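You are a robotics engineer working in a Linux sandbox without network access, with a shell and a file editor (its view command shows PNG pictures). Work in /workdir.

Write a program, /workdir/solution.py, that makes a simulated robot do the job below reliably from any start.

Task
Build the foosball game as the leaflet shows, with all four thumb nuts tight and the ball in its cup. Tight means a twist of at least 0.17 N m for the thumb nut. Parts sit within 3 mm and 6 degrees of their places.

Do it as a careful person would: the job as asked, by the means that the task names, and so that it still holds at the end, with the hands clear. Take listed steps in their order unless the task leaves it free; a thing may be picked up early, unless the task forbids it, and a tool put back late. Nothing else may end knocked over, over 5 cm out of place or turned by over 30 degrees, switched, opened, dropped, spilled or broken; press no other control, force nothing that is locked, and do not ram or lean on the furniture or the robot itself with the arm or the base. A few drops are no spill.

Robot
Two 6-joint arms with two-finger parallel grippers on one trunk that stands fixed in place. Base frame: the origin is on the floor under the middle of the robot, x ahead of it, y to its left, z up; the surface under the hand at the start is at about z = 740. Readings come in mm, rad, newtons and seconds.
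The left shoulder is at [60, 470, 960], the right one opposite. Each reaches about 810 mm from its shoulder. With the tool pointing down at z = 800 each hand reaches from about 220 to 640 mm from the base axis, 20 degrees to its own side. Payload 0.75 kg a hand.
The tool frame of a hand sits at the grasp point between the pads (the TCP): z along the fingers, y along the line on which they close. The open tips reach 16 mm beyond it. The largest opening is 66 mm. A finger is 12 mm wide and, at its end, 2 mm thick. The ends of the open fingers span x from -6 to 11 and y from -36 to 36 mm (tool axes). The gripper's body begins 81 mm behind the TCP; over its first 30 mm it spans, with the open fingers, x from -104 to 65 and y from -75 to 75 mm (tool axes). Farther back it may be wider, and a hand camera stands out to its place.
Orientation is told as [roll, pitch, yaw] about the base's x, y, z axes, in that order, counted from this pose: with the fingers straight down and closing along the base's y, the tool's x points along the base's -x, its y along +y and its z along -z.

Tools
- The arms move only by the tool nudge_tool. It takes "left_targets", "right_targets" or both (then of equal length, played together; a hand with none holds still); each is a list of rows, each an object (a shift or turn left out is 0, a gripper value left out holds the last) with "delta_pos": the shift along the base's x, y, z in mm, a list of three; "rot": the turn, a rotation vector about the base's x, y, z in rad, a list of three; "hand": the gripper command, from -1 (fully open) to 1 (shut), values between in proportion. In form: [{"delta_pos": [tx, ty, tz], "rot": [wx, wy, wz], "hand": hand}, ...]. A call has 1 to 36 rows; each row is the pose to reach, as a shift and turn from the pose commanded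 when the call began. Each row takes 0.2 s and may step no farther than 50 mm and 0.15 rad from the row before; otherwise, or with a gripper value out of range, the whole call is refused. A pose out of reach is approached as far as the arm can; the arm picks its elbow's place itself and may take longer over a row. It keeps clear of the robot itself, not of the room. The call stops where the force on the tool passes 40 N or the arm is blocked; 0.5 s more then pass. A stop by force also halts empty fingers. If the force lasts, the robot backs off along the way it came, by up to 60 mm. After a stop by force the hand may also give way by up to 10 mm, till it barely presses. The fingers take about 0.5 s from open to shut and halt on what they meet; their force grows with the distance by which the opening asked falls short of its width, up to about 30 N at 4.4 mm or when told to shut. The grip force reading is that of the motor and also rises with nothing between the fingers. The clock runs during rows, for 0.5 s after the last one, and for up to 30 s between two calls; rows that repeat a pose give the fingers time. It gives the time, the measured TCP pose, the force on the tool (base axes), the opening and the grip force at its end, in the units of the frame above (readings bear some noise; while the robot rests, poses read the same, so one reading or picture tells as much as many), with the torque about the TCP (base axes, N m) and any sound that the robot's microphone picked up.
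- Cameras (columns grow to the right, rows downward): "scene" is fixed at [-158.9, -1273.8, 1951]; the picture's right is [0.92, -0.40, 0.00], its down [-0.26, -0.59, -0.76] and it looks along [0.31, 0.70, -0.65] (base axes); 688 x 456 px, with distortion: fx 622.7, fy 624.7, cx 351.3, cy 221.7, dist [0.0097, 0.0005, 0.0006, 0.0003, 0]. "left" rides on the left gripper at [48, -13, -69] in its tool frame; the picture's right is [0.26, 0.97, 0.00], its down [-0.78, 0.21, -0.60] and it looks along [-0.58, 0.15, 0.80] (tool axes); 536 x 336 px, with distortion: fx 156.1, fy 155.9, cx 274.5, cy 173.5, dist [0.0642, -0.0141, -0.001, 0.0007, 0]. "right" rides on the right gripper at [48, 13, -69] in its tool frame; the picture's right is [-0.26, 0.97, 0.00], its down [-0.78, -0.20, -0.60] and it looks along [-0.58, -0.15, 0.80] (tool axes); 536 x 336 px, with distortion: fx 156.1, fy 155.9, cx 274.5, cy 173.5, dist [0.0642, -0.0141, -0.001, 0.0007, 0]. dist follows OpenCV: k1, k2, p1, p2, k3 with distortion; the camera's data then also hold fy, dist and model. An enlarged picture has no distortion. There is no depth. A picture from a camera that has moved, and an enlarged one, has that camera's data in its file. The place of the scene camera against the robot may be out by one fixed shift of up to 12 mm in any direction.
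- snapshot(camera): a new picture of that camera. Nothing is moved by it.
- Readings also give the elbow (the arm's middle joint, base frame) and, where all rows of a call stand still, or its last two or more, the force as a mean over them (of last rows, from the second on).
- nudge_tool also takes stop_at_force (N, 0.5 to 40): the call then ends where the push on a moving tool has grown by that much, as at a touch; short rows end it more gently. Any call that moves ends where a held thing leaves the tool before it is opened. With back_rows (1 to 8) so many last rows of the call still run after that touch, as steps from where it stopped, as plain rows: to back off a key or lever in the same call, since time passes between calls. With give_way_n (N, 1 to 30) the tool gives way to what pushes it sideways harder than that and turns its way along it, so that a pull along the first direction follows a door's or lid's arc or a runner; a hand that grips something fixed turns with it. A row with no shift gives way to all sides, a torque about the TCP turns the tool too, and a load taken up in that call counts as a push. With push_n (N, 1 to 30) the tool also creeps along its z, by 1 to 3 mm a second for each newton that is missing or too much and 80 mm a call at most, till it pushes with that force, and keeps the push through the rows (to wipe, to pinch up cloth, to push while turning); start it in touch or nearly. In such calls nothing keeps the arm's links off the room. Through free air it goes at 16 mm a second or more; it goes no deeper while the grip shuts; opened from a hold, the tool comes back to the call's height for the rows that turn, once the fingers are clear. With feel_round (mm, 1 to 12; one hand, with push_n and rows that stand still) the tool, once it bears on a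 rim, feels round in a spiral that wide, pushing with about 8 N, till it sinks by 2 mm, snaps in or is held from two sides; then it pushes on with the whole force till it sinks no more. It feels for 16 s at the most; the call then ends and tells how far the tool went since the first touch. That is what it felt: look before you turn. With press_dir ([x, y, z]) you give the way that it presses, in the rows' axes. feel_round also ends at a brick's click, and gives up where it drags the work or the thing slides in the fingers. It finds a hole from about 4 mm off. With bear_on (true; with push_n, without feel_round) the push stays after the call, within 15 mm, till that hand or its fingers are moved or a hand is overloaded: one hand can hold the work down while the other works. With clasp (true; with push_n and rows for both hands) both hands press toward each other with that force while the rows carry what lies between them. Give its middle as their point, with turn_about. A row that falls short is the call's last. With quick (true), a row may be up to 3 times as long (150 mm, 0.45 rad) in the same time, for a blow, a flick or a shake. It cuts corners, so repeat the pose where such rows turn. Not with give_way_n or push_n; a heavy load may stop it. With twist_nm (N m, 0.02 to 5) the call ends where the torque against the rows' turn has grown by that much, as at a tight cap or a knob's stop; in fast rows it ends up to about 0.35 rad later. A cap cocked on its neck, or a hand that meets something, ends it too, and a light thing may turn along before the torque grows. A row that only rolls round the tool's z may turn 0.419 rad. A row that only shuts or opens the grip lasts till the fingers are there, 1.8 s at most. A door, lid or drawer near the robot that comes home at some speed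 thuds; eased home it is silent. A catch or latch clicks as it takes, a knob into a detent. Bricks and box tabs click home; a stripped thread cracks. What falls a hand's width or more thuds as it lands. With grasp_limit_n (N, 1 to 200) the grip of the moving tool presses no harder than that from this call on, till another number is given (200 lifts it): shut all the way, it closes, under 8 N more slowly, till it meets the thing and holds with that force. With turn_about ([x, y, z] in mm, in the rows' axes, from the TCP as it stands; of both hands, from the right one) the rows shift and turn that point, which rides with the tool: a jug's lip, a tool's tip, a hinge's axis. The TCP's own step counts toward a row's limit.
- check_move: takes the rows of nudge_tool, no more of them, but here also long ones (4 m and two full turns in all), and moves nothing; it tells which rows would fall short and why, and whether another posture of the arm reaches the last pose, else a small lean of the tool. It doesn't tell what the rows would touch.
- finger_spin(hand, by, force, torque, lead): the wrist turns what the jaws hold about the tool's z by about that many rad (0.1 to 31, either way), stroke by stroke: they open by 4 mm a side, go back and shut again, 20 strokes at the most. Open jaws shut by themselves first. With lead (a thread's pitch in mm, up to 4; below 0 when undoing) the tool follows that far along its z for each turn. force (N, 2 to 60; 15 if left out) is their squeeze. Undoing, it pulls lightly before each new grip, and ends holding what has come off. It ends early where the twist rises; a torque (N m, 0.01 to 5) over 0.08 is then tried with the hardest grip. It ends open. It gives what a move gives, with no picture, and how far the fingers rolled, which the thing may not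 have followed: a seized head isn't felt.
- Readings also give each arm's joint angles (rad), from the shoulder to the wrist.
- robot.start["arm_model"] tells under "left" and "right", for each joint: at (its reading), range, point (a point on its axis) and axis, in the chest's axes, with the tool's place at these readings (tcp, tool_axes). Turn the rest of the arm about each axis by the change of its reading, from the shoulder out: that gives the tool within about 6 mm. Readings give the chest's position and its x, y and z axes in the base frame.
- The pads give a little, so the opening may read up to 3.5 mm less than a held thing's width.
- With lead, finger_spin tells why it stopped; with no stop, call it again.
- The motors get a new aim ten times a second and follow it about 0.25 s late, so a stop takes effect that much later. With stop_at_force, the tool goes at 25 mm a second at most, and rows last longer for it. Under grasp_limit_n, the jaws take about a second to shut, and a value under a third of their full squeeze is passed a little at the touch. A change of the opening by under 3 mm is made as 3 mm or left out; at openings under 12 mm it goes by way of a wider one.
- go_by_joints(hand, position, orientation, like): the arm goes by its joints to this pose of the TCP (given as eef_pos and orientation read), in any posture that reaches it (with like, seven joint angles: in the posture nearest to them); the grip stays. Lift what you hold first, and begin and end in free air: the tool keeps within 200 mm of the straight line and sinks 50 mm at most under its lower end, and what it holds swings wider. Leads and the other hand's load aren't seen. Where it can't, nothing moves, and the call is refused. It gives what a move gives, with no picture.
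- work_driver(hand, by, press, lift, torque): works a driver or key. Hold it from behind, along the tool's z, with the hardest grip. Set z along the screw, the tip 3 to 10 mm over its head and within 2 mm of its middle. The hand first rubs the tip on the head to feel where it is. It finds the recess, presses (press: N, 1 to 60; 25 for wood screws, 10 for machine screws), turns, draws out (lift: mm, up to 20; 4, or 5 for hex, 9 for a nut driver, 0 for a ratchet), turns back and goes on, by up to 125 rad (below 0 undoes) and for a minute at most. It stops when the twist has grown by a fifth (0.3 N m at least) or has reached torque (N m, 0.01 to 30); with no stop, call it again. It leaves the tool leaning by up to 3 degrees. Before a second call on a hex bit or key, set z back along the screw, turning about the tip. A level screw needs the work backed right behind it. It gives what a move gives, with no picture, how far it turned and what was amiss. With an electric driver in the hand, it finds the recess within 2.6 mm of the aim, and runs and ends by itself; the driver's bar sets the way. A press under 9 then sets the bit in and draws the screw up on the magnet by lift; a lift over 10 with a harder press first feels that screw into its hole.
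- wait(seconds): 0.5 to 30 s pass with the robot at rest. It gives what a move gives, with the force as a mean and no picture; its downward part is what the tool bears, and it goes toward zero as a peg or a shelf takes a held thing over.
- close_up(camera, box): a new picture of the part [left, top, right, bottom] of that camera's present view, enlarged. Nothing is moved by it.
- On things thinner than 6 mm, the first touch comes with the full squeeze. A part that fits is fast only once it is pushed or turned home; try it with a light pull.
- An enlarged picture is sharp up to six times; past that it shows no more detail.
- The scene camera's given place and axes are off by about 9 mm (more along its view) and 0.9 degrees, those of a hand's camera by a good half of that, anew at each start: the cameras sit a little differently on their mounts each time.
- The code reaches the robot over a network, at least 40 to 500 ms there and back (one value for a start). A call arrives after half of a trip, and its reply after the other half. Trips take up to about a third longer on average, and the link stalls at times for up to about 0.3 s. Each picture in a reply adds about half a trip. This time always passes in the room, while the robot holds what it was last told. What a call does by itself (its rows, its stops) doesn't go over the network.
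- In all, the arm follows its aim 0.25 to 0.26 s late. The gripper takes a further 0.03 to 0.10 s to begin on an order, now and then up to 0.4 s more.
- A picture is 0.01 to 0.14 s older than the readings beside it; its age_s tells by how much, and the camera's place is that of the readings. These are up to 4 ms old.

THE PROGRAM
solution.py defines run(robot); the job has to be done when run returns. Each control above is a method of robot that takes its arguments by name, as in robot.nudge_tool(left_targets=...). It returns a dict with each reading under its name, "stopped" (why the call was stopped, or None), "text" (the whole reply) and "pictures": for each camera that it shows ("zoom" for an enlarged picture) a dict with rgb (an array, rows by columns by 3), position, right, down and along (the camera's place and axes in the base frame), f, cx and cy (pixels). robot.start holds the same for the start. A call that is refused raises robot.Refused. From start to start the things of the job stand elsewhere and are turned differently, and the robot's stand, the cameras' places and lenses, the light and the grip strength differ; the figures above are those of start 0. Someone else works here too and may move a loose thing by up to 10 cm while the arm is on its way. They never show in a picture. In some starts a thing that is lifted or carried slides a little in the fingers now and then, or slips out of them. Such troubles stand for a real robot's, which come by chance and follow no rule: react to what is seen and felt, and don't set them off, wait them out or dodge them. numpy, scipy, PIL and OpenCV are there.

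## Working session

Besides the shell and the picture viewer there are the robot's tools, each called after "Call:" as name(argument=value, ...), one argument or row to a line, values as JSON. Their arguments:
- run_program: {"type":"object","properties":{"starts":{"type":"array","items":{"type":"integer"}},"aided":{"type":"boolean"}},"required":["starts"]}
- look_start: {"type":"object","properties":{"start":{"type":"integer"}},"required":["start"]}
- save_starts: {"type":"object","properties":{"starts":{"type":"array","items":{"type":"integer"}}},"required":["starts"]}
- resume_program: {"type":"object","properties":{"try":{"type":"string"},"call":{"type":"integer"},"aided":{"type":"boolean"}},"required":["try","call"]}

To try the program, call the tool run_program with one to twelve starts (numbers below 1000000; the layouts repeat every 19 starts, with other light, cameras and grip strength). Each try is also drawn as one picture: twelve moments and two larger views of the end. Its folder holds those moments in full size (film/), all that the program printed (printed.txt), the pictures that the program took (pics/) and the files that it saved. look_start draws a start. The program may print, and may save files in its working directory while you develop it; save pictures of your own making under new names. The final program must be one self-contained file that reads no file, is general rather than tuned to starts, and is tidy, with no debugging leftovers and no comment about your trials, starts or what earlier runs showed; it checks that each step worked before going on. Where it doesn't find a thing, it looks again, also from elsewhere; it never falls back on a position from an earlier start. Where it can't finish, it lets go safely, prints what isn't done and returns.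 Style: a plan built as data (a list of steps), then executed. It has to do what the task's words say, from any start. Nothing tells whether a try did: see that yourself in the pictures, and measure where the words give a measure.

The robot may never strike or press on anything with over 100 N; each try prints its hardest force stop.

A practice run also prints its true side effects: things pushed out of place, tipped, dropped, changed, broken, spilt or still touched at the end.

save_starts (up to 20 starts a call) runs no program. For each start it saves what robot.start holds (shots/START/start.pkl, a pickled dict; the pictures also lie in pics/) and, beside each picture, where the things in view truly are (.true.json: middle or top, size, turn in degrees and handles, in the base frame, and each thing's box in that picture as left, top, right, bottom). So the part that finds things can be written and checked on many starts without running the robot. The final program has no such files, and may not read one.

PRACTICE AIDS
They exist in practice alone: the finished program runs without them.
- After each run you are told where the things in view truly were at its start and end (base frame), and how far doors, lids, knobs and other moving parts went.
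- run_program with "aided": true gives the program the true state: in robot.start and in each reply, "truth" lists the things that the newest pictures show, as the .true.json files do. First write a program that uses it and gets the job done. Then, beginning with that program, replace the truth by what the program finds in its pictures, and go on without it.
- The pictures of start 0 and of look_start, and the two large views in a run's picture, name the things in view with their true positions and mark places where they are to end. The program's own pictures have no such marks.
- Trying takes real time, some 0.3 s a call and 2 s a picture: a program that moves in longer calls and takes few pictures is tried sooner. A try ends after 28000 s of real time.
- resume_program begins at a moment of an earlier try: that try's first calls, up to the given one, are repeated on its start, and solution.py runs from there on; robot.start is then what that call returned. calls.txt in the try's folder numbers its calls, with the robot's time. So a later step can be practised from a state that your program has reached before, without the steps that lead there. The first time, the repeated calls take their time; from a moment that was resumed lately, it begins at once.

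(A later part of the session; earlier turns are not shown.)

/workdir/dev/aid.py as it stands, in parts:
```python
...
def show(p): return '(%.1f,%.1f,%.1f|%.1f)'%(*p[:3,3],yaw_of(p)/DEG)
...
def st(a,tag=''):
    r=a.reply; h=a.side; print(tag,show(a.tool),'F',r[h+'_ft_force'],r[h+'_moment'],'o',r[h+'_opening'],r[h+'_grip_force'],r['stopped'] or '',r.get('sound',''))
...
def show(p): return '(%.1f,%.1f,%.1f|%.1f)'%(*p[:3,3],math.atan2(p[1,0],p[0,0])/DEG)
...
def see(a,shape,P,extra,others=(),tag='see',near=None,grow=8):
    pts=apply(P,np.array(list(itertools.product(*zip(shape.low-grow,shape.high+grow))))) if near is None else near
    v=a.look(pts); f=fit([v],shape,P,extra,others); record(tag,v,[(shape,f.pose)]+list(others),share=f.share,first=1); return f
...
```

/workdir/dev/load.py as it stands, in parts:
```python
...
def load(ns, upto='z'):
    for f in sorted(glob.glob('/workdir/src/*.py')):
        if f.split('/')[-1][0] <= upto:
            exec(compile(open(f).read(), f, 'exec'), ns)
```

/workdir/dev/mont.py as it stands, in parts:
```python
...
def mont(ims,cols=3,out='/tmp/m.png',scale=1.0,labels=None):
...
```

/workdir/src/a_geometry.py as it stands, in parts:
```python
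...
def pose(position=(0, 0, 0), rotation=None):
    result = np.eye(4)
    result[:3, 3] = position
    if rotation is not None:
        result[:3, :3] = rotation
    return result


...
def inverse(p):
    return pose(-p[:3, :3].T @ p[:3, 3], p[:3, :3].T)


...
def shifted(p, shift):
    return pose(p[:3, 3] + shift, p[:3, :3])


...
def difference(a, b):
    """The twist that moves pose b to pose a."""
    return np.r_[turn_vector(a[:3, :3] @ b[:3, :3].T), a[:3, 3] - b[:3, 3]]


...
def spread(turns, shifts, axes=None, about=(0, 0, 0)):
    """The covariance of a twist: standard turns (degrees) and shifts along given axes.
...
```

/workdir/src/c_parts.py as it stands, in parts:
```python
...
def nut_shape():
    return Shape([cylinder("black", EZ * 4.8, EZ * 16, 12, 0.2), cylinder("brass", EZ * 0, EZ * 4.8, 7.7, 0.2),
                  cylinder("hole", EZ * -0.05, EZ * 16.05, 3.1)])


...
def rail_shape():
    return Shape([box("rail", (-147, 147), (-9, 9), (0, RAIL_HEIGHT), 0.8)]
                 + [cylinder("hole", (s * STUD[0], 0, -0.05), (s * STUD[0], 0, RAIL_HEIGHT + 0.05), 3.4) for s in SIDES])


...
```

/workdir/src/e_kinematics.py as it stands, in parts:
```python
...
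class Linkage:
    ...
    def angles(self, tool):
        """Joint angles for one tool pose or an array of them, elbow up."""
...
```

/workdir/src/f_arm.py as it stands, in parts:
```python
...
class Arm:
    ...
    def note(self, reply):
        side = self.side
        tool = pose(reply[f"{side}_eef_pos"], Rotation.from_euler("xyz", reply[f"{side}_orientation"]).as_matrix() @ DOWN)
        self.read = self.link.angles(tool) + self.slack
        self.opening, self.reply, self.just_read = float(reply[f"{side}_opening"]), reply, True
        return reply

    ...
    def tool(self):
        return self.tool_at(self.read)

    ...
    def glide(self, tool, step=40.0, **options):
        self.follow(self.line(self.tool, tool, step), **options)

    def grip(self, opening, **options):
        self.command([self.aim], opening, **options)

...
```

```bash
cd /workdir; cat src/f_arm.py src/g_calibration.py
```

```text
# ---------------------------------------------------------------- an arm with its camera

OPEN = 66.0
MIRROR = np.diag([1.0, -1.0, 1.0, 1.0])
DEAD_BAND = np.array([0.12, 0.15, 0.13, 0.17, 0.22, 0.16]) * DEG
DROOP, DRAG = 1.5 * DEG, 0.9 * DEG
ROW_SHIFT, ROW_TURN, CALL_ROWS = 48.0, 0.145, 36
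ERROR_SIZES = np.r_[[0.3 * DEG] * 3, [1.5] * 3, [2 * DEG] * 6, [1.0 * DEG] * 3, [0.8 * DEG] * 3, [6.0, 6.0, 9.0]]


class Trouble(Exception):
    """Something did not go as planned; the step may be tried again."""


class Arm:
    """Moves one hand in true coordinates.

    The readings are off by `errors`: a twist of the base, six joint offsets, the give of
    three joints under weight, and a twist of the camera on its mount.
    """

    def __init__(self, robot, side):
        self.robot, self.side, self.sign = robot, side, 1 if side == "left" else -1
        self.link = Linkage(robot.start["arm_model"][side], robot.start["chest position"])
        self.lens = {key: value for key, value in robot.start["pictures"][side].items() if key != "rgb"}
        self.blank = View(robot.start["pictures"][side])
        self.errors, self.error_doubt = np.zeros(len(ERROR_SIZES)), np.diag(ERROR_SIZES ** 2)
        self.slack, self.load = np.zeros(6), None
        self.note(robot.start)
        self.aim = self.read.copy()
        self.given_mount = inverse(self.link.tool(self.read)) @ self.blank.pose

    def note(self, reply):
        side = self.side
        tool = pose(reply[f"{side}_eef_pos"], Rotation.from_euler("xyz", reply[f"{side}_orientation"]).as_matrix() @ DOWN)
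        self.read = self.link.angles(tool) + self.slack
        self.opening, self.reply, self.just_read = float(reply[f"{side}_opening"]), reply, True
        return reply

    # From readings to true poses and back.

    @property
    def base(self):
        shoulder = pose(self.link.shoulder)
        return moved(shoulder, self.errors[:6]) @ inverse(shoulder)

    @property
    def mount(self):
        return moved(self.given_mount, self.errors[15:])

    def offsets(self, read):
        give = np.zeros(6)
        give[[1, 2, 4]] = self.errors[12:15] * self.link.sag(read)[[1, 2, 4]]
        return self.errors[6:12] + give

    def tool_at(self, read):
        return self.base @ self.link.tool(read + self.offsets(read))

    @property
    def tool(self):
        return self.tool_at(self.read)

    def reading_for(self, tool):
        angles = self.link.angles(inverse(self.base) @ tool)
        return angles - self.offsets(angles - self.errors[6:12])

    def levers(self, read, point):
        """The twist that each error gives to something at this point that rides on the camera."""
        tool, axes, points = self.link.chain(read + self.offsets(read))
        base, tool = self.base, self.base @ tool

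        def hinges(directions, through):
            return np.vstack([directions.T, np.cross(directions, point - through).T])

        def slides(directions):
            return np.vstack([np.zeros((3, 3)), directions.T])

        joints = hinges(axes @ base[:3, :3].T, apply(base, points))
        return np.hstack([hinges(np.eye(3), self.link.shoulder), slides(np.eye(3)), joints,
                          (joints * self.link.sag(read))[:, [1, 2, 4]],
                          hinges(tool[:3, :3].T, (tool @ self.mount)[:3, 3]), slides(tool[:3, :3].T)])

    def doubt(self, point):
        """How far off something at this point may appear in the camera."""
        levers = self.levers(self.read, point)
        return levers @ self.error_doubt @ levers.T + spread(0.3, 1.2, about=self.tool[:3, 3] - point)

    # Pictures.

    def fingers(self, shape=FINGER_SHADOW):
        return [(shape, flip @ pose(EY * self.opening / 2)) for flip in (np.eye(4), MIRROR)]

    def look(self, points=None):
        """A view from the hand's camera, enlarged on these points."""
        if points is None:
            picture = self.robot.snapshot(camera=self.side)["pictures"][self.side]
        else:
            picture = self.robot.close_up(camera=self.side, box=self.frame(points))["pictures"]["zoom"]
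        view = View(picture)
        read = self.link.angles(view.pose @ inverse(self.given_mount))
        if self.just_read:
            self.slack = self.slack + read - self.read
        self.read, self.just_read = read, False
        view.read, view.pose = read, self.tool @ self.mount
        view.fingers = [(shape, inverse(self.mount) @ place) for shape, place in self.fingers()]
        return view

    def frame(self, points):
        """The box of the camera's picture that holds these points."""
        size = self.blank.size
        local = apply(inverse(self.tool @ self.mount), points)
        flat = np.clip(local[:, :2] / np.maximum(local[:, 2:], 15), -1.8, 1.8)
        squares = np.minimum((flat ** 2).sum(1, keepdims=True), 3)
        k1, k2 = np.asarray(self.lens.get("dist", (0, 0)))[:2]
        pixels = np.clip(flat * (1 + k1 * squares + k2 * squares ** 2) * self.blank.f + self.blank.centre, 0, size)
        low, high = pixels.min(0), pixels.max(0)
        half = size / 2 * np.clip(((high - low + 8) / size).max(), 1 / 6, 0.98)
        middle = np.clip((low + high) / 2, half, size - half)
        return [float(v) for v in (*(middle - half), *(middle + half))]

    # Moves.

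    def lead(self, read, way):
        """How far the command has to run ahead of joints that move this way."""
        sag = self.link.sag(read)
        return way * (DEAD_BAND + DRAG * np.abs(sag)) - DROOP * sag

    def follow(self, path, opening=None, free=True, **options):
        """Leads the joints through these readings. In free air, what they miss corrects later commands."""
        track = np.vstack([self.read, path])
        ways = np.clip((track[1:] - track[np.maximum(np.arange(len(path)) - 2, 0)]) / (0.04 * DEG), -1, 1)
        self.command([read + self.lead(read, way) for read, way in zip(path, ways)], opening, **options)
        if free:
            self.aim += np.where(np.abs(ways[-1]) == 1, 0.7, 0) * (self.read - path[-1])

    def command(self, aims, opening=None, **options):
        rows = []
        for before, after in zip([self.aim] + aims, aims):
            step = difference(self.link.tool(after), self.link.tool(before))
            count = int(max(norm(step[:3]) / ROW_TURN, norm(step[3:]) / ROW_SHIFT) * 1.03) + 1
            rows += [before + (after - before) * (k + 1) / count for k in range(count)]
        for first in range(0, len(rows), CALL_ROWS):
            chunk, origin = rows[first:first + CALL_ROWS], self.link.tool(self.aim)
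            steps = [difference(self.link.tool(aim), origin) for aim in chunk]
            targets = [{"delta_pos": step[3:].tolist(), "rot": step[:3].tolist()} for step in steps]
            if opening is not None:
                targets[0]["hand"] = float(np.clip(1 - 2 * opening / OPEN, -1, 1))
            reply = self.note(self.robot.nudge_tool(**{f"{self.side}_targets": targets}, **options))
            self.aim = chunk[-1].copy()
            if reply["stopped"]:
                self.aim = self.read.copy()
                raise Trouble(f"the {self.side} arm was stopped: {reply['stopped']}")

    def line(self, start, end, step=40.0):
        """Readings along a straight line between two tool poses."""
        twist = difference(end, start)
        count = int(max(norm(twist[3:]) / step, norm(twist[:3]) / min(0.13, step * 0.01))) + 1
        return [self.reading_for(moved(start, twist * (k + 1) / count)) for k in range(count)]

    def arc(self, start, end):
        """Readings along the way on which all joints turn evenly between two tool poses."""
        a, b = self.reading_for(start), self.reading_for(end)
        marks = [self.link.tool(a + (b - a) * share) for share in np.linspace(0, 1, 9)]
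        steps = np.array([difference(p, q) for p, q in zip(marks[1:], marks)])
        count = int(8 * max(np.linalg.norm(steps[:, :3], axis=1).max() / 0.135,
                            np.linalg.norm(steps[:, 3:], axis=1).max() / 42)) + 1
        return [a + (b - a) * (k + 1) / count for k in range(count)]

    def glide(self, tool, step=40.0, **options):
        self.follow(self.line(self.tool, tool, step), **options)

    def grip(self, opening, **options):
        self.command([self.aim], opening, **options)

    def room(self, tool):
        return self.link.room(self.link.tool(self.reading_for(tool)))

    def sweep(self, tool, **options):
        self.follow(self.arc(self.tool, tool), **options)

    def viewpoint(self, target, distance, roll=0.0, lean=0.0, side=0.0):
        """A tool pose from which the camera faces the target; it leans farther where the reach demands."""
        x, y, _ = target - self.link.shoulder
        ahead = self.mount[:3, 3] + distance * unit([-0.32, 0.05 * self.sign, 0.95])
        for tilt in np.arange(lean, 62 * DEG, 4 * DEG):
            rotation = turn(EZ * math.atan2(y, x)) @ turn(EX * side) @ turn(-EY * tilt) @ turn(EZ * roll) @ DOWN
            tool = pose(target - rotation @ ahead, rotation)
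            if self.room(tool) > 15:
                return tool
        return None


# ---------------------------------------------------------------- where the hands truly are

class Calibration:
    """Finds both arms' errors from sightings of the resting cabinet and of the hands' own fingers."""

    def __init__(self, arms, cabinet):
        self.arms, self.cabinet, self.sightings = arms, cabinet, []

    def add(self, arm, view, found, fingers=False):
        offset = arm.tool[:3, 3] - found.pose[:3, 3]
        floor = spread(0.3, 0.3) if fingers else spread(0.1, 0.4, about=offset)
        weight = np.linalg.inv(np.linalg.inv(found.information + np.eye(6) * 1e-6) + floor)
        self.sightings.append((arm, view.read, inverse(view.pose) @ found.pose, weight, fingers))
        for _ in range(3):
            self.improve()

    def improve(self):
        size = len(ERROR_SIZES)
        prior = np.r_[np.tile(ERROR_SIZES, 2), 1.0, 200.0, 200.0] ** -2
        normal, pull = np.diag(prior), -prior * np.r_[self.arms[0].errors, self.arms[1].errors, 0, 0, 0]
        self.misses = []
        for arm, read, seen, weight, fingers in self.sightings:
            tool = arm.tool_at(read)
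            place = tool @ arm.mount @ seen
            levers, slopes = arm.levers(read, place[:3, 3]), np.zeros((6, len(prior)))
            if fingers:
                levers[:, :15] = 0
            else:
                slopes[2:5, -3:] = -np.eye(3)
            first = size * self.arms.index(arm)
            slopes[:, first:first + size] = levers
            miss = difference(tool if fingers else self.cabinet, place)
            self.misses.append(miss)
            trusted = slopes.T @ weight / (1 + miss @ weight @ miss / 40)
            normal, pull = normal + trusted @ slopes, pull + trusted @ miss
        doubt = np.linalg.inv(normal)
        change = doubt @ pull
        for index, arm in enumerate(self.arms):
            part = slice(size * index, size * index + size)
            arm.errors, arm.error_doubt = arm.errors + change[part], doubt[part, part]
        self.cabinet = moved(self.cabinet, np.r_[0, 0, change[-3:], 0])
        self.cabinet_doubt = np.zeros((6, 6))
        self.cabinet_doubt[2:5, 2:5] = doubt[-3:, -3:]

    def sight_cabinet(self, arm, extra=0.0):
        view = arm.look(apply(self.cabinet, CABINET.corners))
        doubt = 2 * arm.doubt(self.cabinet[:3, 3]) + extra + (self.cabinet_doubt if self.sightings else 0)
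        found = fit([view], CABINET, self.cabinet, doubt)
        record("cabinet", view, [(CABINET, found.pose)], share=found.share)
        if found.share > 0.5 and found.count > 60:
            self.add(arm, view, found)
        return found

    def sight_fingers(self, arm):
        halves = [apply(place, FINGER.corners) for _, place in arm.fingers()]
        pair = Shape([hull("finger", corners) for corners in halves])
        tips = np.vstack(halves)
        view = arm.look(apply(arm.tool, tips * [1, 1.15, 0] + EZ * np.where(tips[:, 2:] > 0, 30, -12)))
        view.fingers = []
        levers = arm.levers(arm.read, arm.tool[:3, 3])[:, 15:]
        found = fit([view], pair, arm.tool, 2 * levers @ arm.error_doubt[15:, 15:] @ levers.T + spread(0.3, 0.7))
        record("fingers", view, [(pair, found.pose)], share=found.share)
        if found.share > 0.35:
            self.add(arm, view, found, fingers=True)
        return found
```

```bash
cd /workdir; cat dev/aid.py dev/env.py dev/load.py dev/rec.py dev/recs.py dev/draw.py dev/truth.py dev/mont.py; cat solution.py
```

```text
def true_things(reply):
    t=reply['truth']; out={}
    for x in (t if isinstance(t,list) else sum(t.values(),[])): out[(x['name'],tuple(x['centre']))]=x
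    return list(out.values())
def true_cabinet(reply):
    x=[t for t in true_things(reply) if 'cabinet' in t['name']][0]
    return flat_pose(*x['centre'][:2],740,x['yaw']*DEG)@pose((0,13.4,0))
def show(p): return '(%.1f,%.1f,%.1f|%.1f)'%(*p[:3,3],yaw_of(p)/DEG)
def sd(t): return str(t/[DEG,DEG,DEG,1,1,1])
def park(a): a.sweep(pose((250,a.sign*520,1020),DOWN))
def calibrate(robot):
    arms=[Arm(robot,h) for h in('left','right')]
    for a in arms: park(a)
    c=Calibration(arms,true_cabinet(robot.start))
    for a in arms:
        for roll,lean,side,dist in ((0,0,0,300),(-75,15,-25,300),(-150,0,20,250),(0,30,0,330),(75,15,25,300),(150,0,-20,250)):
            t=apply(c.cabinet,(0,0,50)); t=t+50*unit((a.link.shoulder-t)*[1,1,0])
            T=a.viewpoint(t,dist,roll*DEG,lean*DEG,side*DEG)
            if T is None: print('none'); continue
            a.sweep(T); f=c.sight_cabinet(a,spread((0,0,2),(10,10,0)) if not c.sightings else 0)
        for w in (66,25):
            a.grip(w); f=c.sight_fingers(a)
        a.grip(66); park(a)
    return arms,c
def st(a,tag=''):
    r=a.reply; h=a.side; print(tag,show(a.tool),'F',r[h+'_ft_force'],r[h+'_moment'],'o',r[h+'_opening'],r[h+'_grip_force'],r['stopped'] or '',r.get('sound',''))
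def cab(a,C,extra=spread((0.3,0.3,3),(6,6,1)),others=(),near=None):
    v=a.look(apply(C,CABINET.corners) if near is None else near); f=fit([v],CABINET,C,a.doubt(C[:3,3])+extra,others); record('cab',v,[(CABINET,f.pose)],share=f.share); return f
def show(p): return '(%.1f,%.1f,%.1f|%.1f)'%(*p[:3,3],math.atan2(p[1,0],p[0,0])/DEG)
def true_pose(t,h):
    return flat_pose(*t['centre'][:2],t['foot_top_z'][0],t['yaw']*DEG)
def see(a,shape,P,extra,others=(),tag='see',near=None,grow=8):
    pts=apply(P,np.array(list(itertools.product(*zip(shape.low-grow,shape.high+grow))))) if near is None else near
    v=a.look(pts); f=fit([v],shape,P,extra,others); record(tag,v,[(shape,f.pose)]+list(others),share=f.share,first=1); return f
def settle(a,T,tol=0.5,n=3):
    for _ in range(n):
        if norm(difference(a.tool,T)[3:5])<tol: break
        a.glide(T,10)
def pick(a,shape,P,G,width,others=()):
    T=P@G; a.sweep(pose((*T[:2,3]-55*T[:2,2],930),T[:3,:3]),opening=66); a.glide(T@pose(-EZ*55))
    f=see(a,shape,P,a.doubt(P[:3,3])+spread((1,1,2),(3,3,1)),others); print('seen',show(f.pose),'%.2f'%f.share,sd(difference(f.pose,P)))
    P=f.pose; P=pose(P[:3,3],swing(P[:3,2],EZ)@P[:3,:3]); T=P@G
    a.glide(T@pose(-EZ*22),12,opening=width+14); a.glide(T,8); print('err',sd(difference(a.tool,T))); settle(a,T,1.0)
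    a.grip(0); st(a,'shut'); H=inverse(a.tool)@P
    a.glide(shifted(a.tool,EZ*30),12); a.glide(pose((*a.tool[:2,3],930),a.tool[:3,:3])); st(a,'up')
    return H
def held(a,shape,H,first=True):
    P=a.tool@H; near=apply(a.tool,list(itertools.product((-30,55),(-25,25),(0,20)))) if shape.reach>40 else None
    f=see(a,shape,P,spread((1.5,4,1.5),(2,1,2),a.tool,about=a.tool[:3,3]-P[:3,3]),tag='held',near=near)
    N=inverse(a.tool)@f.pose; print('held %.2f'%f.share,sd(difference(N,H))); return N
def place(a,shape,H,C,target,depth,others=(),push=1.5):
    T=C@target@inverse(H); a.sweep(pose((*T[:2,3],930),T[:3,:3])); a.glide(shifted(T,EZ*(depth+18)),20)
    H=held(a,shape,H); p=(C@target)[:3,3]
    v=a.look(p+np.array(list(itertools.product((-80,80),(-80,80),(-30,0))))); f=fit([v],CABINET,C,a.doubt(C[:3,3])+spread((0,0,1),(3,3,0)),[(shape,a.tool@H)]+list(others)); record('cab',v,[(CABINET,f.pose),(shape,a.tool@H)],share=f.share,first=1)
    print('cab %.2f'%f.share,sd(difference(f.pose,C))); C=f.pose; T=C@target@inverse(H)
    for dz in (depth+8,depth+2):
        a.glide(shifted(T,EZ*dz),4); print(' at',dz,sd(difference(a.tool,shifted(T,EZ*dz))))
    settle(a,shifted(T,EZ*(depth+2)))
    for dz in (depth-2,depth-5,depth/3,-push):
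        if dz<-push: continue
        a.glide(shifted(T,EZ*dz),2,free=False); e=difference(a.tool,shifted(T,EZ*dz)); print(' at %.0f'%dz,sd(e),a.reply[a.side+'_ft_force'])
        if e[5]>4: break
    return H,C
import sys,pickle,json,glob,time; sys.path.insert(0,'/workdir/dev')
from load import load; load(globals())
exec(open('/workdir/dev/draw.py').read())
exec(open('/workdir/dev/rec.py').read())
"""loads the sources into one namespace"""
import glob
def load(ns, upto='z'):
    for f in sorted(glob.glob('/workdir/src/*.py')):
        if f.split('/')[-1][0] <= upto:
            exec(compile(open(f).read(), f, 'exec'), ns)
import pickle,os,time as _time
REC=[]
def record(tag,view,bodies=(),**info):
    ok,jpg=cv2.imencode('.png',view.rgb[...,::-1]); n=len(REC); REC.append(tag)
    im=draw(view,list(bodies)[:1] if info.pop('first',0) else list(bodies)) 
    cv2.putText(im,'%d %s '%(n,tag)+' '.join('%s=%.2f'%kv for kv in info.items()),(4,im.shape[0]-6),0,0.45,(255,255,0),1)
    os.makedirs('rec',exist_ok=True); cv2.imwrite('rec/%03d.jpg'%n,im[...,::-1],[1,85])
    pickle.dump(dict(tag=tag,png=jpg,f=view.f,centre=view.centre,pose=view.pose,fingers=[p for s,p in view.fingers],poses=[p for s,p in bodies],info=info),open('rec/%03d.pkl'%n,'wb'))
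import sys,glob,cv2; sys.path.insert(0,'/workdir/dev')
from mont import mont
d=sorted(glob.glob('/workdir/runs/'+sys.argv[1]))[-1]; ids=[]
for a in sys.argv[2].split(','):
    ids+=list(range(int(a.split('-')[0]),int(a.split('-')[-1])+1))
ims=[cv2.imread(f'{d}/rec/{i:03d}.jpg') for i in ids]; ims=[i[...,::-1] for i in ims if i is not None]
sc=float(sys.argv[3]) if len(sys.argv)>3 else 0.75
mont(ims,cols=max(1,min(len(ims),int(1650/536/sc))),scale=sc,labels=['']*len(ims))
from mont import *
def tool_pose(r,h): return pose(r[h+'_eef_pos'],Rotation.from_euler('xyz',r[h+'_orientation']).as_matrix()@DOWN)
def draw(view,bodies,others=(),scale=1,match=True):
    im=cv2.resize(view.rgb,None,fx=scale,fy=scale,interpolation=cv2.INTER_CUBIC) if scale!=1 else view.rgb.copy()
    im=np.ascontiguousarray(im)
    for k,(s,p) in enumerate(bodies):
        o=Outline(view,s,p,list(others)+[b for j,b in enumerate(bodies) if j!=k],900)
        if len(o)<1: continue
        px=view.project(apply(p,o.points))[0]
        off,st=o.matches(p,3)
        for u,d,q in zip((px+0.5)*scale-0.5,off,st):
            c=(0,255,255) if q>0.4 and abs(d)<1.3 else (255,0,255)
            cv2.circle(im,(int(round(u[0]*16)),int(round(u[1]*16))),10,c,-1,cv2.LINE_AA,4)
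    return im
np.set_printoptions(linewidth=200,suppress=True,precision=2)
def load_rec(run,i):
    d=pickle.load(open(sorted(glob.glob('/workdir/runs/'+run))[-1]+'/rec/%03d.pkl'%i,'rb'))
    R=d['pose'][:3,:3]; v=View(dict(rgb=cv2.imdecode(d['png'],1)[...,::-1].copy(),f=d['f'],cx=d['centre'][0],cy=d['centre'][1],right=R[:,0],down=R[:,1],along=R[:,2],position=d['pose'][:3,3]))
    v.fingers=[(FINGER_SHADOW,p) for p in d['fingers']]; v.poses=d['poses']; v.tag=d['tag']; v.info=d['info']; return v
import json,glob
def things(k):
    out={}
    for cam in('scene','left','right'):
        for t in json.load(open(f'/workdir/shots/{k}/pics/000_{cam}.true.json'))['things']:
            out[(t['name'],tuple(t['centre']))]=t
    return list(out.values())
if __name__=='__main__':
    ab={'foosball cabinet':'CAB','red keeper rod':'rk','blue forward rod':'bf','red forward rod':'rf','blue keeper rod':'bk','side rail':'rail','goal':'goal','red score bar':'rbar','blue score bar':'bbar','yellow ball':'ball','thumb nut':'nut'}
    for k in range(14):
        print(k,' '.join('%s(%d,%d,%d|%d%s)'%(ab.get(t['name'],t['name']),*t['centre'],t['yaw'],' t%d'%t['tilt'] if t['tilt'] else '') for t in sorted(things(k),key=lambda t:ab.get(t['name']))))
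import numpy as np, cv2
def mont(ims,cols=3,out='/tmp/m.png',scale=1.0,labels=None):
    ims=[cv2.resize(i,None,fx=scale,fy=scale,interpolation=cv2.INTER_AREA if scale<1 else cv2.INTER_CUBIC) if scale!=1 else i for i in ims]
    H=max(i.shape[0] for i in ims);W=max(i.shape[1] for i in ims)
    M=np.zeros((H*((len(ims)+cols-1)//cols),W*cols,3),np.uint8)
    for k,i in enumerate(ims):
        y,x=k//cols*H,k%cols*W
        M[y:y+i.shape[0],x:x+i.shape[1]]=i
        cv2.putText(M,str(labels[k] if labels is not None else k),(x+4,y+16),0,0.55,(255,255,0),2)
    cv2.imwrite(out,M[...,::-1])
def plot(series,W=900,H=170,line=True):
    """series: list of (x,y)"""
    im=np.full((H,W,3),255,np.uint8); X=np.concatenate([s[0] for s in series]); Y=np.concatenate([s[1] for s in series])
    fx=lambda x:(45+(np.asarray(x)-X.min())/(np.ptp(X)+1e-9)*(W-55)).astype(int); fy=lambda y:(H-8-(np.asarray(y)-Y.min())/(np.ptp(Y)+1e-9)*(H-16)).astype(int)
    cv2.line(im,(0,int(fy(0))),(W,int(fy(0))),(190,190,190)); cv2.line(im,(int(fx(0)),0),(int(fx(0)),H),(190,190,190))
    for k,(x,y) in enumerate(series):
        c=[(0,0,200),(220,0,0),(0,150,0),(200,120,0)][k%4]; p=np.c_[fx(x),fy(y)]
        if line and k==0: cv2.polylines(im,[p.astype(np.int32)],False,c)
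        for u in p: cv2.circle(im,tuple(map(int,u)),2,c,-1)
    cv2.putText(im,'%.2f'%Y.max(),(0,30),0,.4,(0,0,0)); cv2.putText(im,'%.2f'%Y.min(),(0,H-4),0,.4,(0,0,0)); cv2.putText(im,'x %.2f..%.2f'%(X.min(),X.max()),(W-130,H-4),0,.4,(0,0,0)); cv2.rectangle(im,(0,0),(W-1,H-1),(0,0,0))
    return im
exec(open('/workdir/dev/env.py').read()); exec(open('/workdir/dev/aid.py').read())
RAIL,NUT=rail_shape(),nut_shape()
def run(robot):
    arms,c=calibrate(robot); C=c.cabinet; a=arms[1]; TT=true_things(robot.start)
    P=flat_pose(400,-243,756,0)
    G=pose((0,0,12+16-9.5),turn(EY*0)@DOWN)
    H=pick(a,RAIL,P,G,18,[(RAIL,flat_pose(422,-275,756,0))])
    target=flat_pose(0,-79,81,math.pi)
    H,C=place(a,RAIL,H,C,target,22)
    a.grip(34); a.glide(shifted(a.tool,EZ*50),15); C=cab(a,C,others=[(RAIL,C@target)]).pose; f=see(a,RAIL,C@target,spread(2,3),[(CABINET,C)]); print('rail',sd(difference(inverse(C)@f.pose,target)))
    a.glide(shifted(a.tool,EZ*60)); rail=(RAIL,C@target)
    P=flat_pose(272,-342,748,0); G=pose((0,0,19),DOWN)
    H=pick(a,NUT,P,G,24)
    H,C=place(a,NUT,H,C,flat_pose(70,-79,101,math.pi/2),2,[rail],push=3)
    pickle.dump(([(a.errors,a.error_doubt,a.aim,a.slack,a.given_mount) for a in arms],C,H),open('/workdir/dev/state.pkl','wb'))
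    st(a,'on stud'); held(a,NUT,H)
    a.grip(40); st(a,'open'); f=see(a,NUT,a.tool@H,spread(5,3),[rail],grow=20); print('nut',show(inverse(C)@f.pose),(inverse(C)@f.pose)[:3,2])
    for k in range(3):
        r=a.note(robot.finger_spin(hand='right',by=20,lead=1.0,torque=0.25)); print(r['text'].split('time_s')[0],[l for l in r['text'].split('\n')[-4:] if 'chest' not in l and 'allow' not in l],r['time_s']); st(a,'spun')
        f=see(a,NUT,f.pose,spread((3,3,0),(1,1,5)),[rail],grow=20); print('nut',show(inverse(C)@f.pose),(inverse(C)@f.pose)[:3,2])
```

View /workdir/start0/pics/000_scene.png

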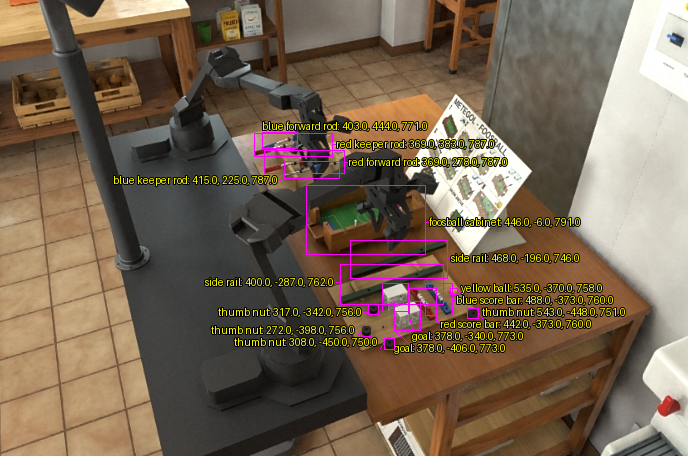

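```bash
cd /workdir; python3 dev/truth.py; cat runs/012_start7/calls.txt | tail -30; ls runs/012_start7; cat shots/7/pics/000_scene.true.json | head -c 2500
```

```text
0 CAB(446,-6,791|-179) ball(535,-370,758|-90) bbar(488,-373,760|0) bf(403,444,771|-79) bk(415,225,787|90 t9) goal(378,-340,773|-90) goal(378,-406,773|-90) nut(308,-450,750|-9 t14) nut(272,-398,756|-90) nut(317,-342,756|-90) nut(543,-448,751|123 t48) rail(468,-196,746|1) rail(400,-287,762|0) rbar(442,-373,760|0) rf(369,278,787|-90) rk(369,383,787|-90 t9)
1 CAB(466,2,791|-16) ball(568,-306,757|86) bbar(538,-323,760|0) bf(492,384,787|88) bk(489,279,787|88 t9) goal(428,-290,773|-90) goal(428,-356,773|-90) nut(322,-371,756|109) nut(592,-385,756|148) nut(263,-248,751|100 t90) nut(416,-404,748|68) rail(490,-183,762|-4) rail(450,-237,762|0) rbar(492,-323,760|0) rf(444,334,787|-92) rk(447,439,787|-92 t9)
2 CAB(456,30,791|175) ball(528,-315,758|-97) bbar(481,-312,760|-6) bf(411,390,787|101) bk(431,287,787|101 t9) goal(376,-267,773|-96) goal(368,-333,773|-96) nut(270,-257,756|-96) nut(260,-327,756|5) nut(277,-390,748|0) nut(308,-318,756|-96) rail(408,-173,762|-6) rail(403,-217,762|-6) rbar(435,-307,760|-6) rf(376,330,787|-79) rk(356,433,787|-79 t9)
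3 CAB(470,-64,791|7) ball(585,-370,758|-90) bbar(547,-424,760|174) bf(464,334,787|108) bk(496,234,787|108 t9) goal(302,-342,773|-11) goal(423,-465,768|71 t19) nut(316,-454,748|141) nut(452,-345,756|71) nut(384,-370,756|3) nut(411,-331,756|180) rail(450,-243,762|0) rail(450,-287,762|0) rbar(492,-373,760|0) rf(436,270,787|-72) rk(404,370,787|-72 t9)
4 CAB(482,-52,791|170) ball(495,-363,757|-124) bbar(538,-373,760|0) bf(396,435,771|-94) bk(466,207,787|91 t9) goal(428,-340,773|-90) goal(428,-406,773|-90) nut(322,-342,756|-90) nut(322,-398,756|-90) nut(367,-342,756|-90) nut(307,-453,748|-43) rail(450,-243,762|0) rail(450,-287,762|0) rbar(570,-451,759|1 t7) rf(419,260,787|-89) rk(418,365,787|-89 t9)
5 CAB(546,20,791|-178) ball(631,-264,758|-91) bbar(584,-265,760|-1) bf(552,415,787|81) bk(536,311,787|81 t9) goal(475,-229,773|-91) goal(473,-295,773|-91) nut(369,-229,756|-91) nut(357,-351,748|48) nut(414,-345,751|-7 t90) nut(416,-252,756|-54) rail(500,-133,762|-1) rail(499,-177,762|-1) rbar(538,-264,760|-1) rf(499,371,787|-99) rk(514,475,787|-99 t9)
6 CAB(439,52,791|8) ball(531,-404,749|-42) bbar(526,-351,760|78) bf(407,375,787|84) bk(397,271,787|84 t9) goal(378,-290,773|-90) goal(391,-410,770|165 t12) nut(296,-284,756|31) nut(272,-348,756|-90) nut(360,-336,756|-50) nut(331,-388,756|48) rail(424,-192,762|179) rail(400,-237,762|0) rbar(442,-323,760|0) rf(356,328,787|-96) rk(366,433,787|-96 t9)
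7 CAB(420,-17,791|-90) ball(535,-370,758|-90) bbar(488,-373,760|0) bf(413,343,787|87) bk(407,238,787|87 t9) goal(378,-340,773|-90) goal(378,-406,773|-90) nut(272,-342,756|-90) nut(273,-454,748|12) nut(533,-438,756|117) nut(312,-362,756|71) rail(400,-243,762|0) rail(422,-275,762|0) rbar(442,-373,760|0) rf(364,294,787|-93) rk(370,399,787|-93 t9)
8 CAB(446,-68,791|-95) ball(535,-420,758|-90) bbar(489,-478,760|-173) bf(420,293,787|88) bk(417,188,787|88 t9) goal(378,-390,773|-90) goal(391,-482,773|134) nut(260,-408,756|-68) nut(264,-503,748|-154) nut(313,-500,750|-74 t14) nut(317,-418,756|-33) rail(400,-293,762|0) rail(400,-337,762|0) rbar(442,-423,760|0) rf(372,243,787|-92) rk(375,348,787|-92 t9)
9 CAB(601,-65,791|174) ball(687,-451,749|151) bbar(667,-390,760|-89) bf(581,347,787|93) bk(586,242,787|93 t9) goal(528,-340,773|-90) goal(525,-396,773|-176) nut(425,-367,756|-168) nut(453,-458,751|-175 t90) nut(504,-454,748|-113) nut(467,-398,756|-90) rail(490,-242,761|-4 t3) rail(550,-287,762|0) rbar(592,-373,760|0) rf(537,293,787|-87) rk(532,398,787|-87 t9)
10 CAB(534,-66,791|-88) ball(554,-457,757|31) bbar(562,-408,760|-96) bf(518,278,787|86) bk(511,173,787|86 t9) goal(469,-397,773|164) goal(478,-456,773|-90) nut(373,-486,756|178) nut(384,-383,756|100) nut(630,-507,751|-10 t90) nut(417,-448,756|-90) rail(500,-293,762|0) rail(500,-337,762|0) rbar(478,-502,752|89) rf(468,229,787|-94) rk(476,334,787|-94 t9)
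11 CAB(451,25,791|-177) ball(316,-222,757|-134) bbar(494,-252,760|-178) bf(419,428,787|98) bk(433,324,787|98 t9) goal(379,-230,773|-88) goal(381,-296,773|-88) nut(273,-236,756|-88) nut(275,-292,756|-88) nut(322,-277,756|159) nut(368,-350,748|17) rail(367,-127,762|6) rail(398,-176,762|2) rbar(444,-261,760|2) rf(380,370,787|-82) rk(367,474,787|-82 t9)
12 CAB(572,112,791|-10) ball(694,-209,758|-89) bbar(647,-212,760|1) bf(575,511,787|90) bk(576,406,787|90 t9) goal(537,-181,773|-89) goal(538,-247,773|-89) nut(612,-304,748|-1) nut(413,-304,748|-124) nut(415,-213,756|-150) nut(525,-299,748|95) rail(558,-83,762|1) rail(558,-127,762|1) rbar(601,-213,760|1) rf(529,459,787|-90) rk(528,564,787|-90 t9)
13 CAB(466,-43,791|-172) ball(408,-499,749|95) bbar(562,-414,760|-3) bf(460,331,787|103) bk(484,228,787|103 t9) goal(454,-375,773|-93) goal(460,-434,773|2) nut(348,-372,756|-93) nut(342,-469,756|-58) nut(393,-374,756|-93) nut(406,-441,756|77) rail(481,-279,762|-3) rail(479,-323,762|-3) rbar(516,-411,760|-3) rf(427,269,787|-77) rk(403,372,787|-77 t9)
65 95.7 s close_up
66 96.8 s nudge_tool
67 99.8 s nudge_tool
68 101.0 s nudge_tool
69 101.1 s close_up
70 102.3 s nudge_tool
71 103.5 s nudge_tool
72 104.5 s nudge_tool
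73 105.7 s nudge_tool
74 107.2 s nudge_tool
75 109.2 s nudge_tool
76 110.3 s nudge_tool
77 110.4 s close_up
78 110.6 s close_up
79 112.0 s nudge_tool
80 113.0 s nudge_tool
81 113.8 s nudge_tool
82 114.6 s nudge_tool
83 115.4 s nudge_tool
84 116.6 s nudge_tool
85 117.8 s nudge_tool
86 117.9 s close_up
87 119.0 s nudge_tool
88 119.1 s close_up
89 154.5 s finger_spin
90 154.6 s close_up
91 176.3 s finger_spin
92 176.3 s close_up
93 199.2 s finger_spin
94 199.3 s close_up
calls.txt
film
film.png
pics
printed.txt
rec
solution.py
{"time_s": 0.0, "things": [{"name": "foosball cabinet", "centre": [420.0, -17.0, 791.0], "size": [348.0, 197.0, 103.0], "yaw": -90.0, "tilt": 0, "foot_top_z": [740.0, 843.0], "box": [261, 146, 388, 274]}, {"name": "red keeper rod", "centre": [370.0, 399.0, 787.0], "size": [17.0, 270.0, 62.0], "yaw": -93.0, "tilt": 9, "foot_top_z": [755.0, 819.0], "box": [188, 319, 233, 355]}, {"name": "blue forward rod", "centre": [413.0, 343.0, 787.0], "size": [17.0, 270.0, 62.0], "yaw": 87.0, "tilt": 0, "foot_top_z": [756.0, 818.0], "box": [189, 288, 257, 337]}, {"name": "red forward rod", "centre": [364.0, 294.0, 787.0], "size": [17.0, 270.0, 62.0], "yaw": -93.0, "tilt": 0, "foot_top_z": [756.0, 818.0], "box": [224, 283, 315, 346]}, {"name": "blue keeper rod", "centre": [407.0, 238.0, 787.0], "size": [17.0, 270.0, 62.0], "yaw": 87.0, "tilt": 9, "foot_top_z": [755.0, 819.0], "box": [223, 254, 323, 323]}, {"name": "side rail", "centre": [400.0, -243.0, 762.0], "size": [294.0, 18.0, 12.0], "yaw": 0.0, "tilt": 0, "foot_top_z": [756.0, 768.0], "box": [337, 136, 435, 185]}, {"name": "goal", "centre": [378.0, -340.0, 773.0], "size": [32.0, 54.0, 50.0], "yaw": -90.0, "tilt": 0, "foot_top_z": [748.0, 798.0], "box": [397, 125, 421, 152]}, {"name": "red score bar", "centre":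 [442.0, -373.0, 760.0], "size": [16.0, 108.0, 25.0], "yaw": 0.0, "tilt": 0, "foot_top_z": [748.0, 773.0], "box": [382, 115, 405, 142]}, {"name": "side rail", "centre": [422.0, -275.0, 762.0], "size": [294.0, 18.0, 12.0], "yaw": 0.0, "tilt": 0, "foot_top_z": [756.0, 768.0], "box": [336, 126, 433, 174]}, {"name": "goal", "centre": [378.0, -406.0, 773.0], "size": [32.0, 54.0, 50.0], "yaw": -90.0, "tilt": 0, "foot_top_z": [748.0, 798.0], "box": [408, 111, 432, 138]}, {"name": "blue score bar", "centre": [488.0, -373.0, 760.0], "size": [16.0, 108.0, 25.0], "yaw": 0.0, "tilt": 0, "foot_top_z": [748.0, 773.0], "box": [368, 110, 391, 135]}, {"name": "yellow ball", "centre": [535.0, -370.0, 758.0], "size": [18.0, 18.0, 18.0], "yaw": -90.0, "tilt": 0, "foot_top_z": [749.0, 767.0], "box": [362, 113, 369, 119]}, {"name": "thumb nut", "centre": [272.0, -342.0, 756.0], "size": [24.0, 24.0, 16.0], "yaw": -90.0, "tilt": 0, "foot_top_z": [748.0, 764.0], "box": [438, 152, 447, 162]}, {"name": "thumb nut", "centre": [273.0, -454.0, 748.0], "size": [24.0, 24.0, 16.0], "yaw": 12.0, "tilt": 0, "foot_top_z": [740.0, 756.0], "box": [455, 129, 464, 138]}, {"name": "thumb nut", "centre": [533.0, -438.0, 756.0], "size": [24.0, 24.0, 16.
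```

```bash
cd /workdir; cat >> dev/aid.py <<'E'
def revive(robot,k,path='/workdir/dev/state.pkl'):
    s0=pickle.load(open(f'/workdir/shots/{k}/start.pkl','rb')); now=robot.start
    class R:
        start=s0
        def __getattr__(s,n): return getattr(robot,n)
    S,C,H=pickle.load(open(path,'rb')); arms=[Arm(R(),h) for h in('left','right')]
    for a,s in zip(arms,S):
        a.errors,a.error_doubt,a.aim,a.slack,a.given_mount=s; a.note(now)
    return arms,C,H
def roll(a,angle,step=0.4,dz=0,**o):
    n=int(abs(angle)/step)+1
    T0=a.link.tool(a.aim); rows=[]
    for k in range(n):
        aim=a.aim.copy(); aim[5]+=angle*(k+1)/n; d=difference(shifted(a.link.tool(aim),EZ*dz*(k+1)/n),T0); rows.append(dict(delta_pos=d[3:].tolist(),rot=d[:3].tolist()))
    r=a.note(a.robot.nudge_tool(**{a.side+'_targets':rows},**o))
    a.aim=a.read.copy() if r['stopped'] else a.link.angles(shifted(a.link.tool(aim),EZ*dz))
    return r
E
cat > solution.py <<'E'
exec(open('/workdir/dev/env.py').read()); exec(open('/workdir/dev/aid.py').read())
RAIL,NUT=rail_shape(),nut_shape()
def run(robot):
    arms,C,H=revive(robot,7); a=arms[1]
    def s(tag): st(a,tag+' roll %.2f t %.1f'%(a.read[5],a.reply['time_s']))
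    s('start'); print(show(inverse(C)@a.tool@H))
    roll(a,-2.9-a.read[5]); s('back')
    for k in range(7):
        for j in range(2):
            r=roll(a,2.85,twist_nm=0.3); s('turn')
            if r['stopped']: break
        if r['stopped']: print(r['text']); break
        a.grip(33); 
        if k in(0,1,3): f=see(a,NUT,a.tool@H,spread((3,3,0),(1,1,5)),[],grow=20); print('nut',show(inverse(C)@f.pose),(inverse(C)@f.pose)[:3,2])
        roll(a,-2.9-a.read[5]); a.grip(0); s('regrip')
    a.grip(40); a.glide(shifted(a.tool,EZ*60)); see(a,NUT,C@pose((70,-79,96)),spread((3,3,0),(1,1,5)),[],grow=20)
E
```

```text
(no output)
```

Call:
resume_program(
  try="012_start7",
  call=85,
  aided=true,
)

```text
start 7: the program ran to its end; ended at 168 s after 29 calls; force stops 0; side effects: none; picture: runs/013_start7/film.png
truly, at the start (base frame, mm): foosball cabinet middle [420.0, -17.0, 791.0], turned -90.0 degrees; red keeper rod middle [370.0, 399.0, 787.0], turned -93.0 degrees; blue forward rod middle [413.0, 343.0, 787.0], turned 87.0 degrees; red forward rod middle [364.0, 294.0, 787.0], turned -93.0 degrees; blue keeper rod middle [407.0, 238.0, 787.0], turned 87.0 degrees; side rail middle [400.0, -243.0, 762.0], turned 0.0 degrees; goal middle [378.0, -340.0, 773.0], turned -90.0 degrees; red score bar middle [442.0, -373.0, 760.0], turned 0.0 degrees; side rail middle [422.0, -275.0, 762.0], turned 0.0 degrees; goal middle [378.0, -406.0, 773.0], turned -90.0 degrees; blue score bar middle [488.0, -373.0, 760.0], turned 0.0 degrees; yellow ball middle [535.0, -370.0, 758.0], turned -90.0 degrees; thumb nut middle [272.0, -342.0, 756.0], turned -90.0 degrees; thumb nut middle [273.0, -454.0, 748.0], turned 12.0 degrees; thumb nut middle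 [533.0, -438.0, 756.0], turned 117.0 degrees; thumb nut middle [312.0, -362.0, 756.0], turned 71.0 degrees
truly, at the end (base frame, mm): foosball cabinet middle [418.0, -21.0, 791.0], turned -89.0 degrees; red keeper rod middle [370.0, 399.0, 787.0], turned -93.0 degrees; blue forward rod middle [413.0, 343.0, 787.0], turned 87.0 degrees; red forward rod middle [364.0, 294.0, 787.0], turned -93.0 degrees; blue keeper rod middle [407.0, 238.0, 787.0], turned 87.0 degrees; side rail middle [353.0, -21.0, 828.0], turned 91.0 degrees; goal middle [377.0, -341.0, 773.0], turned -90.0 degrees; red score bar middle [441.0, -373.0, 760.0], turned 0.0 degrees; side rail middle [421.0, -276.0, 762.0], turned 0.0 degrees; goal middle [377.0, -407.0, 773.0], turned -90.0 degrees; thumb nut middle [439.0, -85.0, 779.0], turned 97.0 degrees; thumb nut middle [273.0, -454.0, 748.0], turned 12.0 degrees; thumb nut middle [311.0, -363.0, 756.0], turned 72.0 degrees; foosball parts board middle [399.0, -331.0, 748.0], turned -90.0 degrees; rod board middle [389.0, 319.0, 769.0], turned -93.0 degrees; foosball leaflet middle [723.0, 37.0, 873.0], turned -97.0 degrees
26.3) F [0.2, -1.4, 7.1] [0.24, -0.08, -0.02] o 23.0 20.9  
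turn roll 2.79 t 125.0 (353.7,-91.1,858.7|70.4) F [-0.9, -2.8, 11.7] [-0.31, 0.15, 0.09] o 23.0 21.2  
nut (71.8,-77.6,101.9|-18.9) [-0.05  0.06  1.  ]
regrip roll -2.89 t 130.9 (349.0,-89.8,851.0|36.3) F [-8.7, -9.1, 1.7] [0.23, -0.21, -0.02] o 5.5 21.1  
turn roll -0.05 t 133.1 (351.4,-87.9,851.2|-126.6) F [-0.4, -0.8, 0.8] [0.29, -0.2, 0.06] o 5.5 20.8  
turn roll 2.80 t 135.3 (350.4,-88.7,851.2|70.4) F [-1.2, -1.2, 1.5] [-0.12, 0.25, 0.0] o 5.5 21.6  
nut (69.4,-78.0,103.3|-19.3) [-0.05  0.12  0.99]
regrip roll -2.89 t 141.0 (350.5,-88.8,850.5|36.4) F [2.9, 3.7, 1.7] [-0.31, 0.08, 0.02] o 5.5 20.6  
turn roll -0.05 t 143.2 (350.0,-89.4,850.3|-126.4) F [5.0, 7.8, 4.1] [-0.2, 0.34, -0.02] o 5.5 20.5  
turn roll 2.79 t 145.4 (349.9,-89.4,850.3|70.6) F [-1.8, -2.2, 0.4] [0.13, 0.07, 0.0] o 5.5 20.9  
regrip roll -2.90 t 151.0 (349.5,-89.2,850.2|36.4) F [-0.9, -2.1, 0.6] [-0.06, -0.08, 0.04] o 5.5 20.9  
turn roll -0.05 t 153.2 (349.7,-89.0,850.2|-126.4) F [-5.0, -5.6, -0.9] [0.28, -0.07, -0.05] o 5.5 20.8  
turn roll 2.79 t 155.4 (349.6,-89.0,850.2|70.6) F [-0.7, -1.3, 0.7] [-0.03, 0.13, 0.05] o 5.5 21.1  
nut (71.9,-79.8,94.6|-19.4) [0.08 0.11 0.99]
regrip roll -2.89 t 161.1 (349.9,-88.3,850.6|36.2) F [2.5, 3.0, 1.7] [-0.24, 0.08, 0.06] o 5.5 20.9  
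turn roll -0.05 t 163.3 (349.3,-88.7,850.0|-126.4) F [1.1, 1.1, 0.3] [-0.15, 0.32, -0.01] o 5.5 21.2  
turn roll 2.77 t 165.9 (347.7,-84.8,851.0|72.6) F [-2.2, -3.6, -0.3] [0.19, -0.2, 0.01] o 0.0 15.9 stopped in row 8 (right hand): the held thing left the tool; the commanded pose is now the measured one 
time_s: 165.9
left_eef_pos: [253.6, 513.0, 1021.9]
left_orientation: [-0.026, -0.019, -0.04]
left_ft_force: [-0.7, 1.0, 0.3]
left_moment: [-0.03, 0.0, -0.01]
left_opening: 65.9
left_grip_force: 0.1
left_joint angles: [-0.25, -0.539, 0.0, 2.199, 0.031, 1.471, -0.293]
left_elbow: [-39.7, 444.9, 1248.2]
right_eef_pos: [349.1, -79.8, 851.1]
right_orientation: [0.023, 0.028, -1.824]
right_ft_force: [-2.2, -3.6, -0.3]
right_moment: [0.19, -0.2, 0.01]
right_opening: 0.0
right_grip_force: 15.9
right_joint angles: [0.937, 0.559, 0.0, 1.47, -0.01, 1.079, 2.766]
right_elbow: [184.0, -301.2, 1182.8]
right joints allow a turn about the tool's z of: [0.175, -5.76]
chest position: [-0.1, 0.2, 960.2]
chest axes: [[1.0, 0.0, 0.0], [0.0, 1.0, 0.0], [0.0, 0.0, 1.0]]
stopped in row 8 (right hand): the held thing left the tool; the commanded pose is now the measured one
```

```bash
cd /workdir; head -8 runs/013_start7/printed.txt; python3 dev/recs.py 013_start7 0-3 0.75; python3 - <<'E'
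import sys; sys.path.insert(0,'/workdir/dev')
import cv2,glob
from mont import mont
ims=[cv2.imread(f)[...,::-1] for f in ['/workdir/runs/012_start7/rec/%03d.jpg'%i for i in (21,22,23,24)]+sorted(glob.glob('/workdir/runs/013_start7/rec/*.jpg'))[:2] if cv2.imread(f) is not None]
mont(ims,3)
E
ls runs/012_start7/rec | tail -4
```

```text
start roll 0.89 t 117.8 (350.9,-84.8,860.5|179.5) F [2.0, 4.5, 12.8] [-0.35, 0.32, 0.0] o 23.0 21.6  
(68.4,-77.8,102.9|90.1)
back roll -2.88 t 120.5 (343.2,-82.4,858.8|36.6) F [-3.8, 0.5, 13.1] [-0.32, 0.37, -0.08] o 23.0 21.0  
turn roll -0.05 t 122.8 (353.0,-84.9,859.1|-126.3) F [0.2, -1.4, 7.1] [0.24, -0.08, -0.02] o 23.0 20.9  
turn roll 2.79 t 125.0 (353.7,-91.1,858.7|70.4) F [-0.9, -2.8, 11.7] [-0.31, 0.15, 0.09] o 23.0 21.2  
nut (71.8,-77.6,101.9|-18.9) [-0.05  0.06  1.  ]
regrip roll -2.89 t 130.9 (349.0,-89.8,851.0|36.3) F [-8.7, -9.1, 1.7] [0.23, -0.21, -0.02] o 5.5 21.1  
turn roll -0.05 t 133.1 (351.4,-87.9,851.2|-126.6) F [-0.4, -0.8, 0.8] [0.29, -0.2, 0.06] o 5.5 20.8  
027.jpg
027.pkl
028.jpg
028.pkl
```

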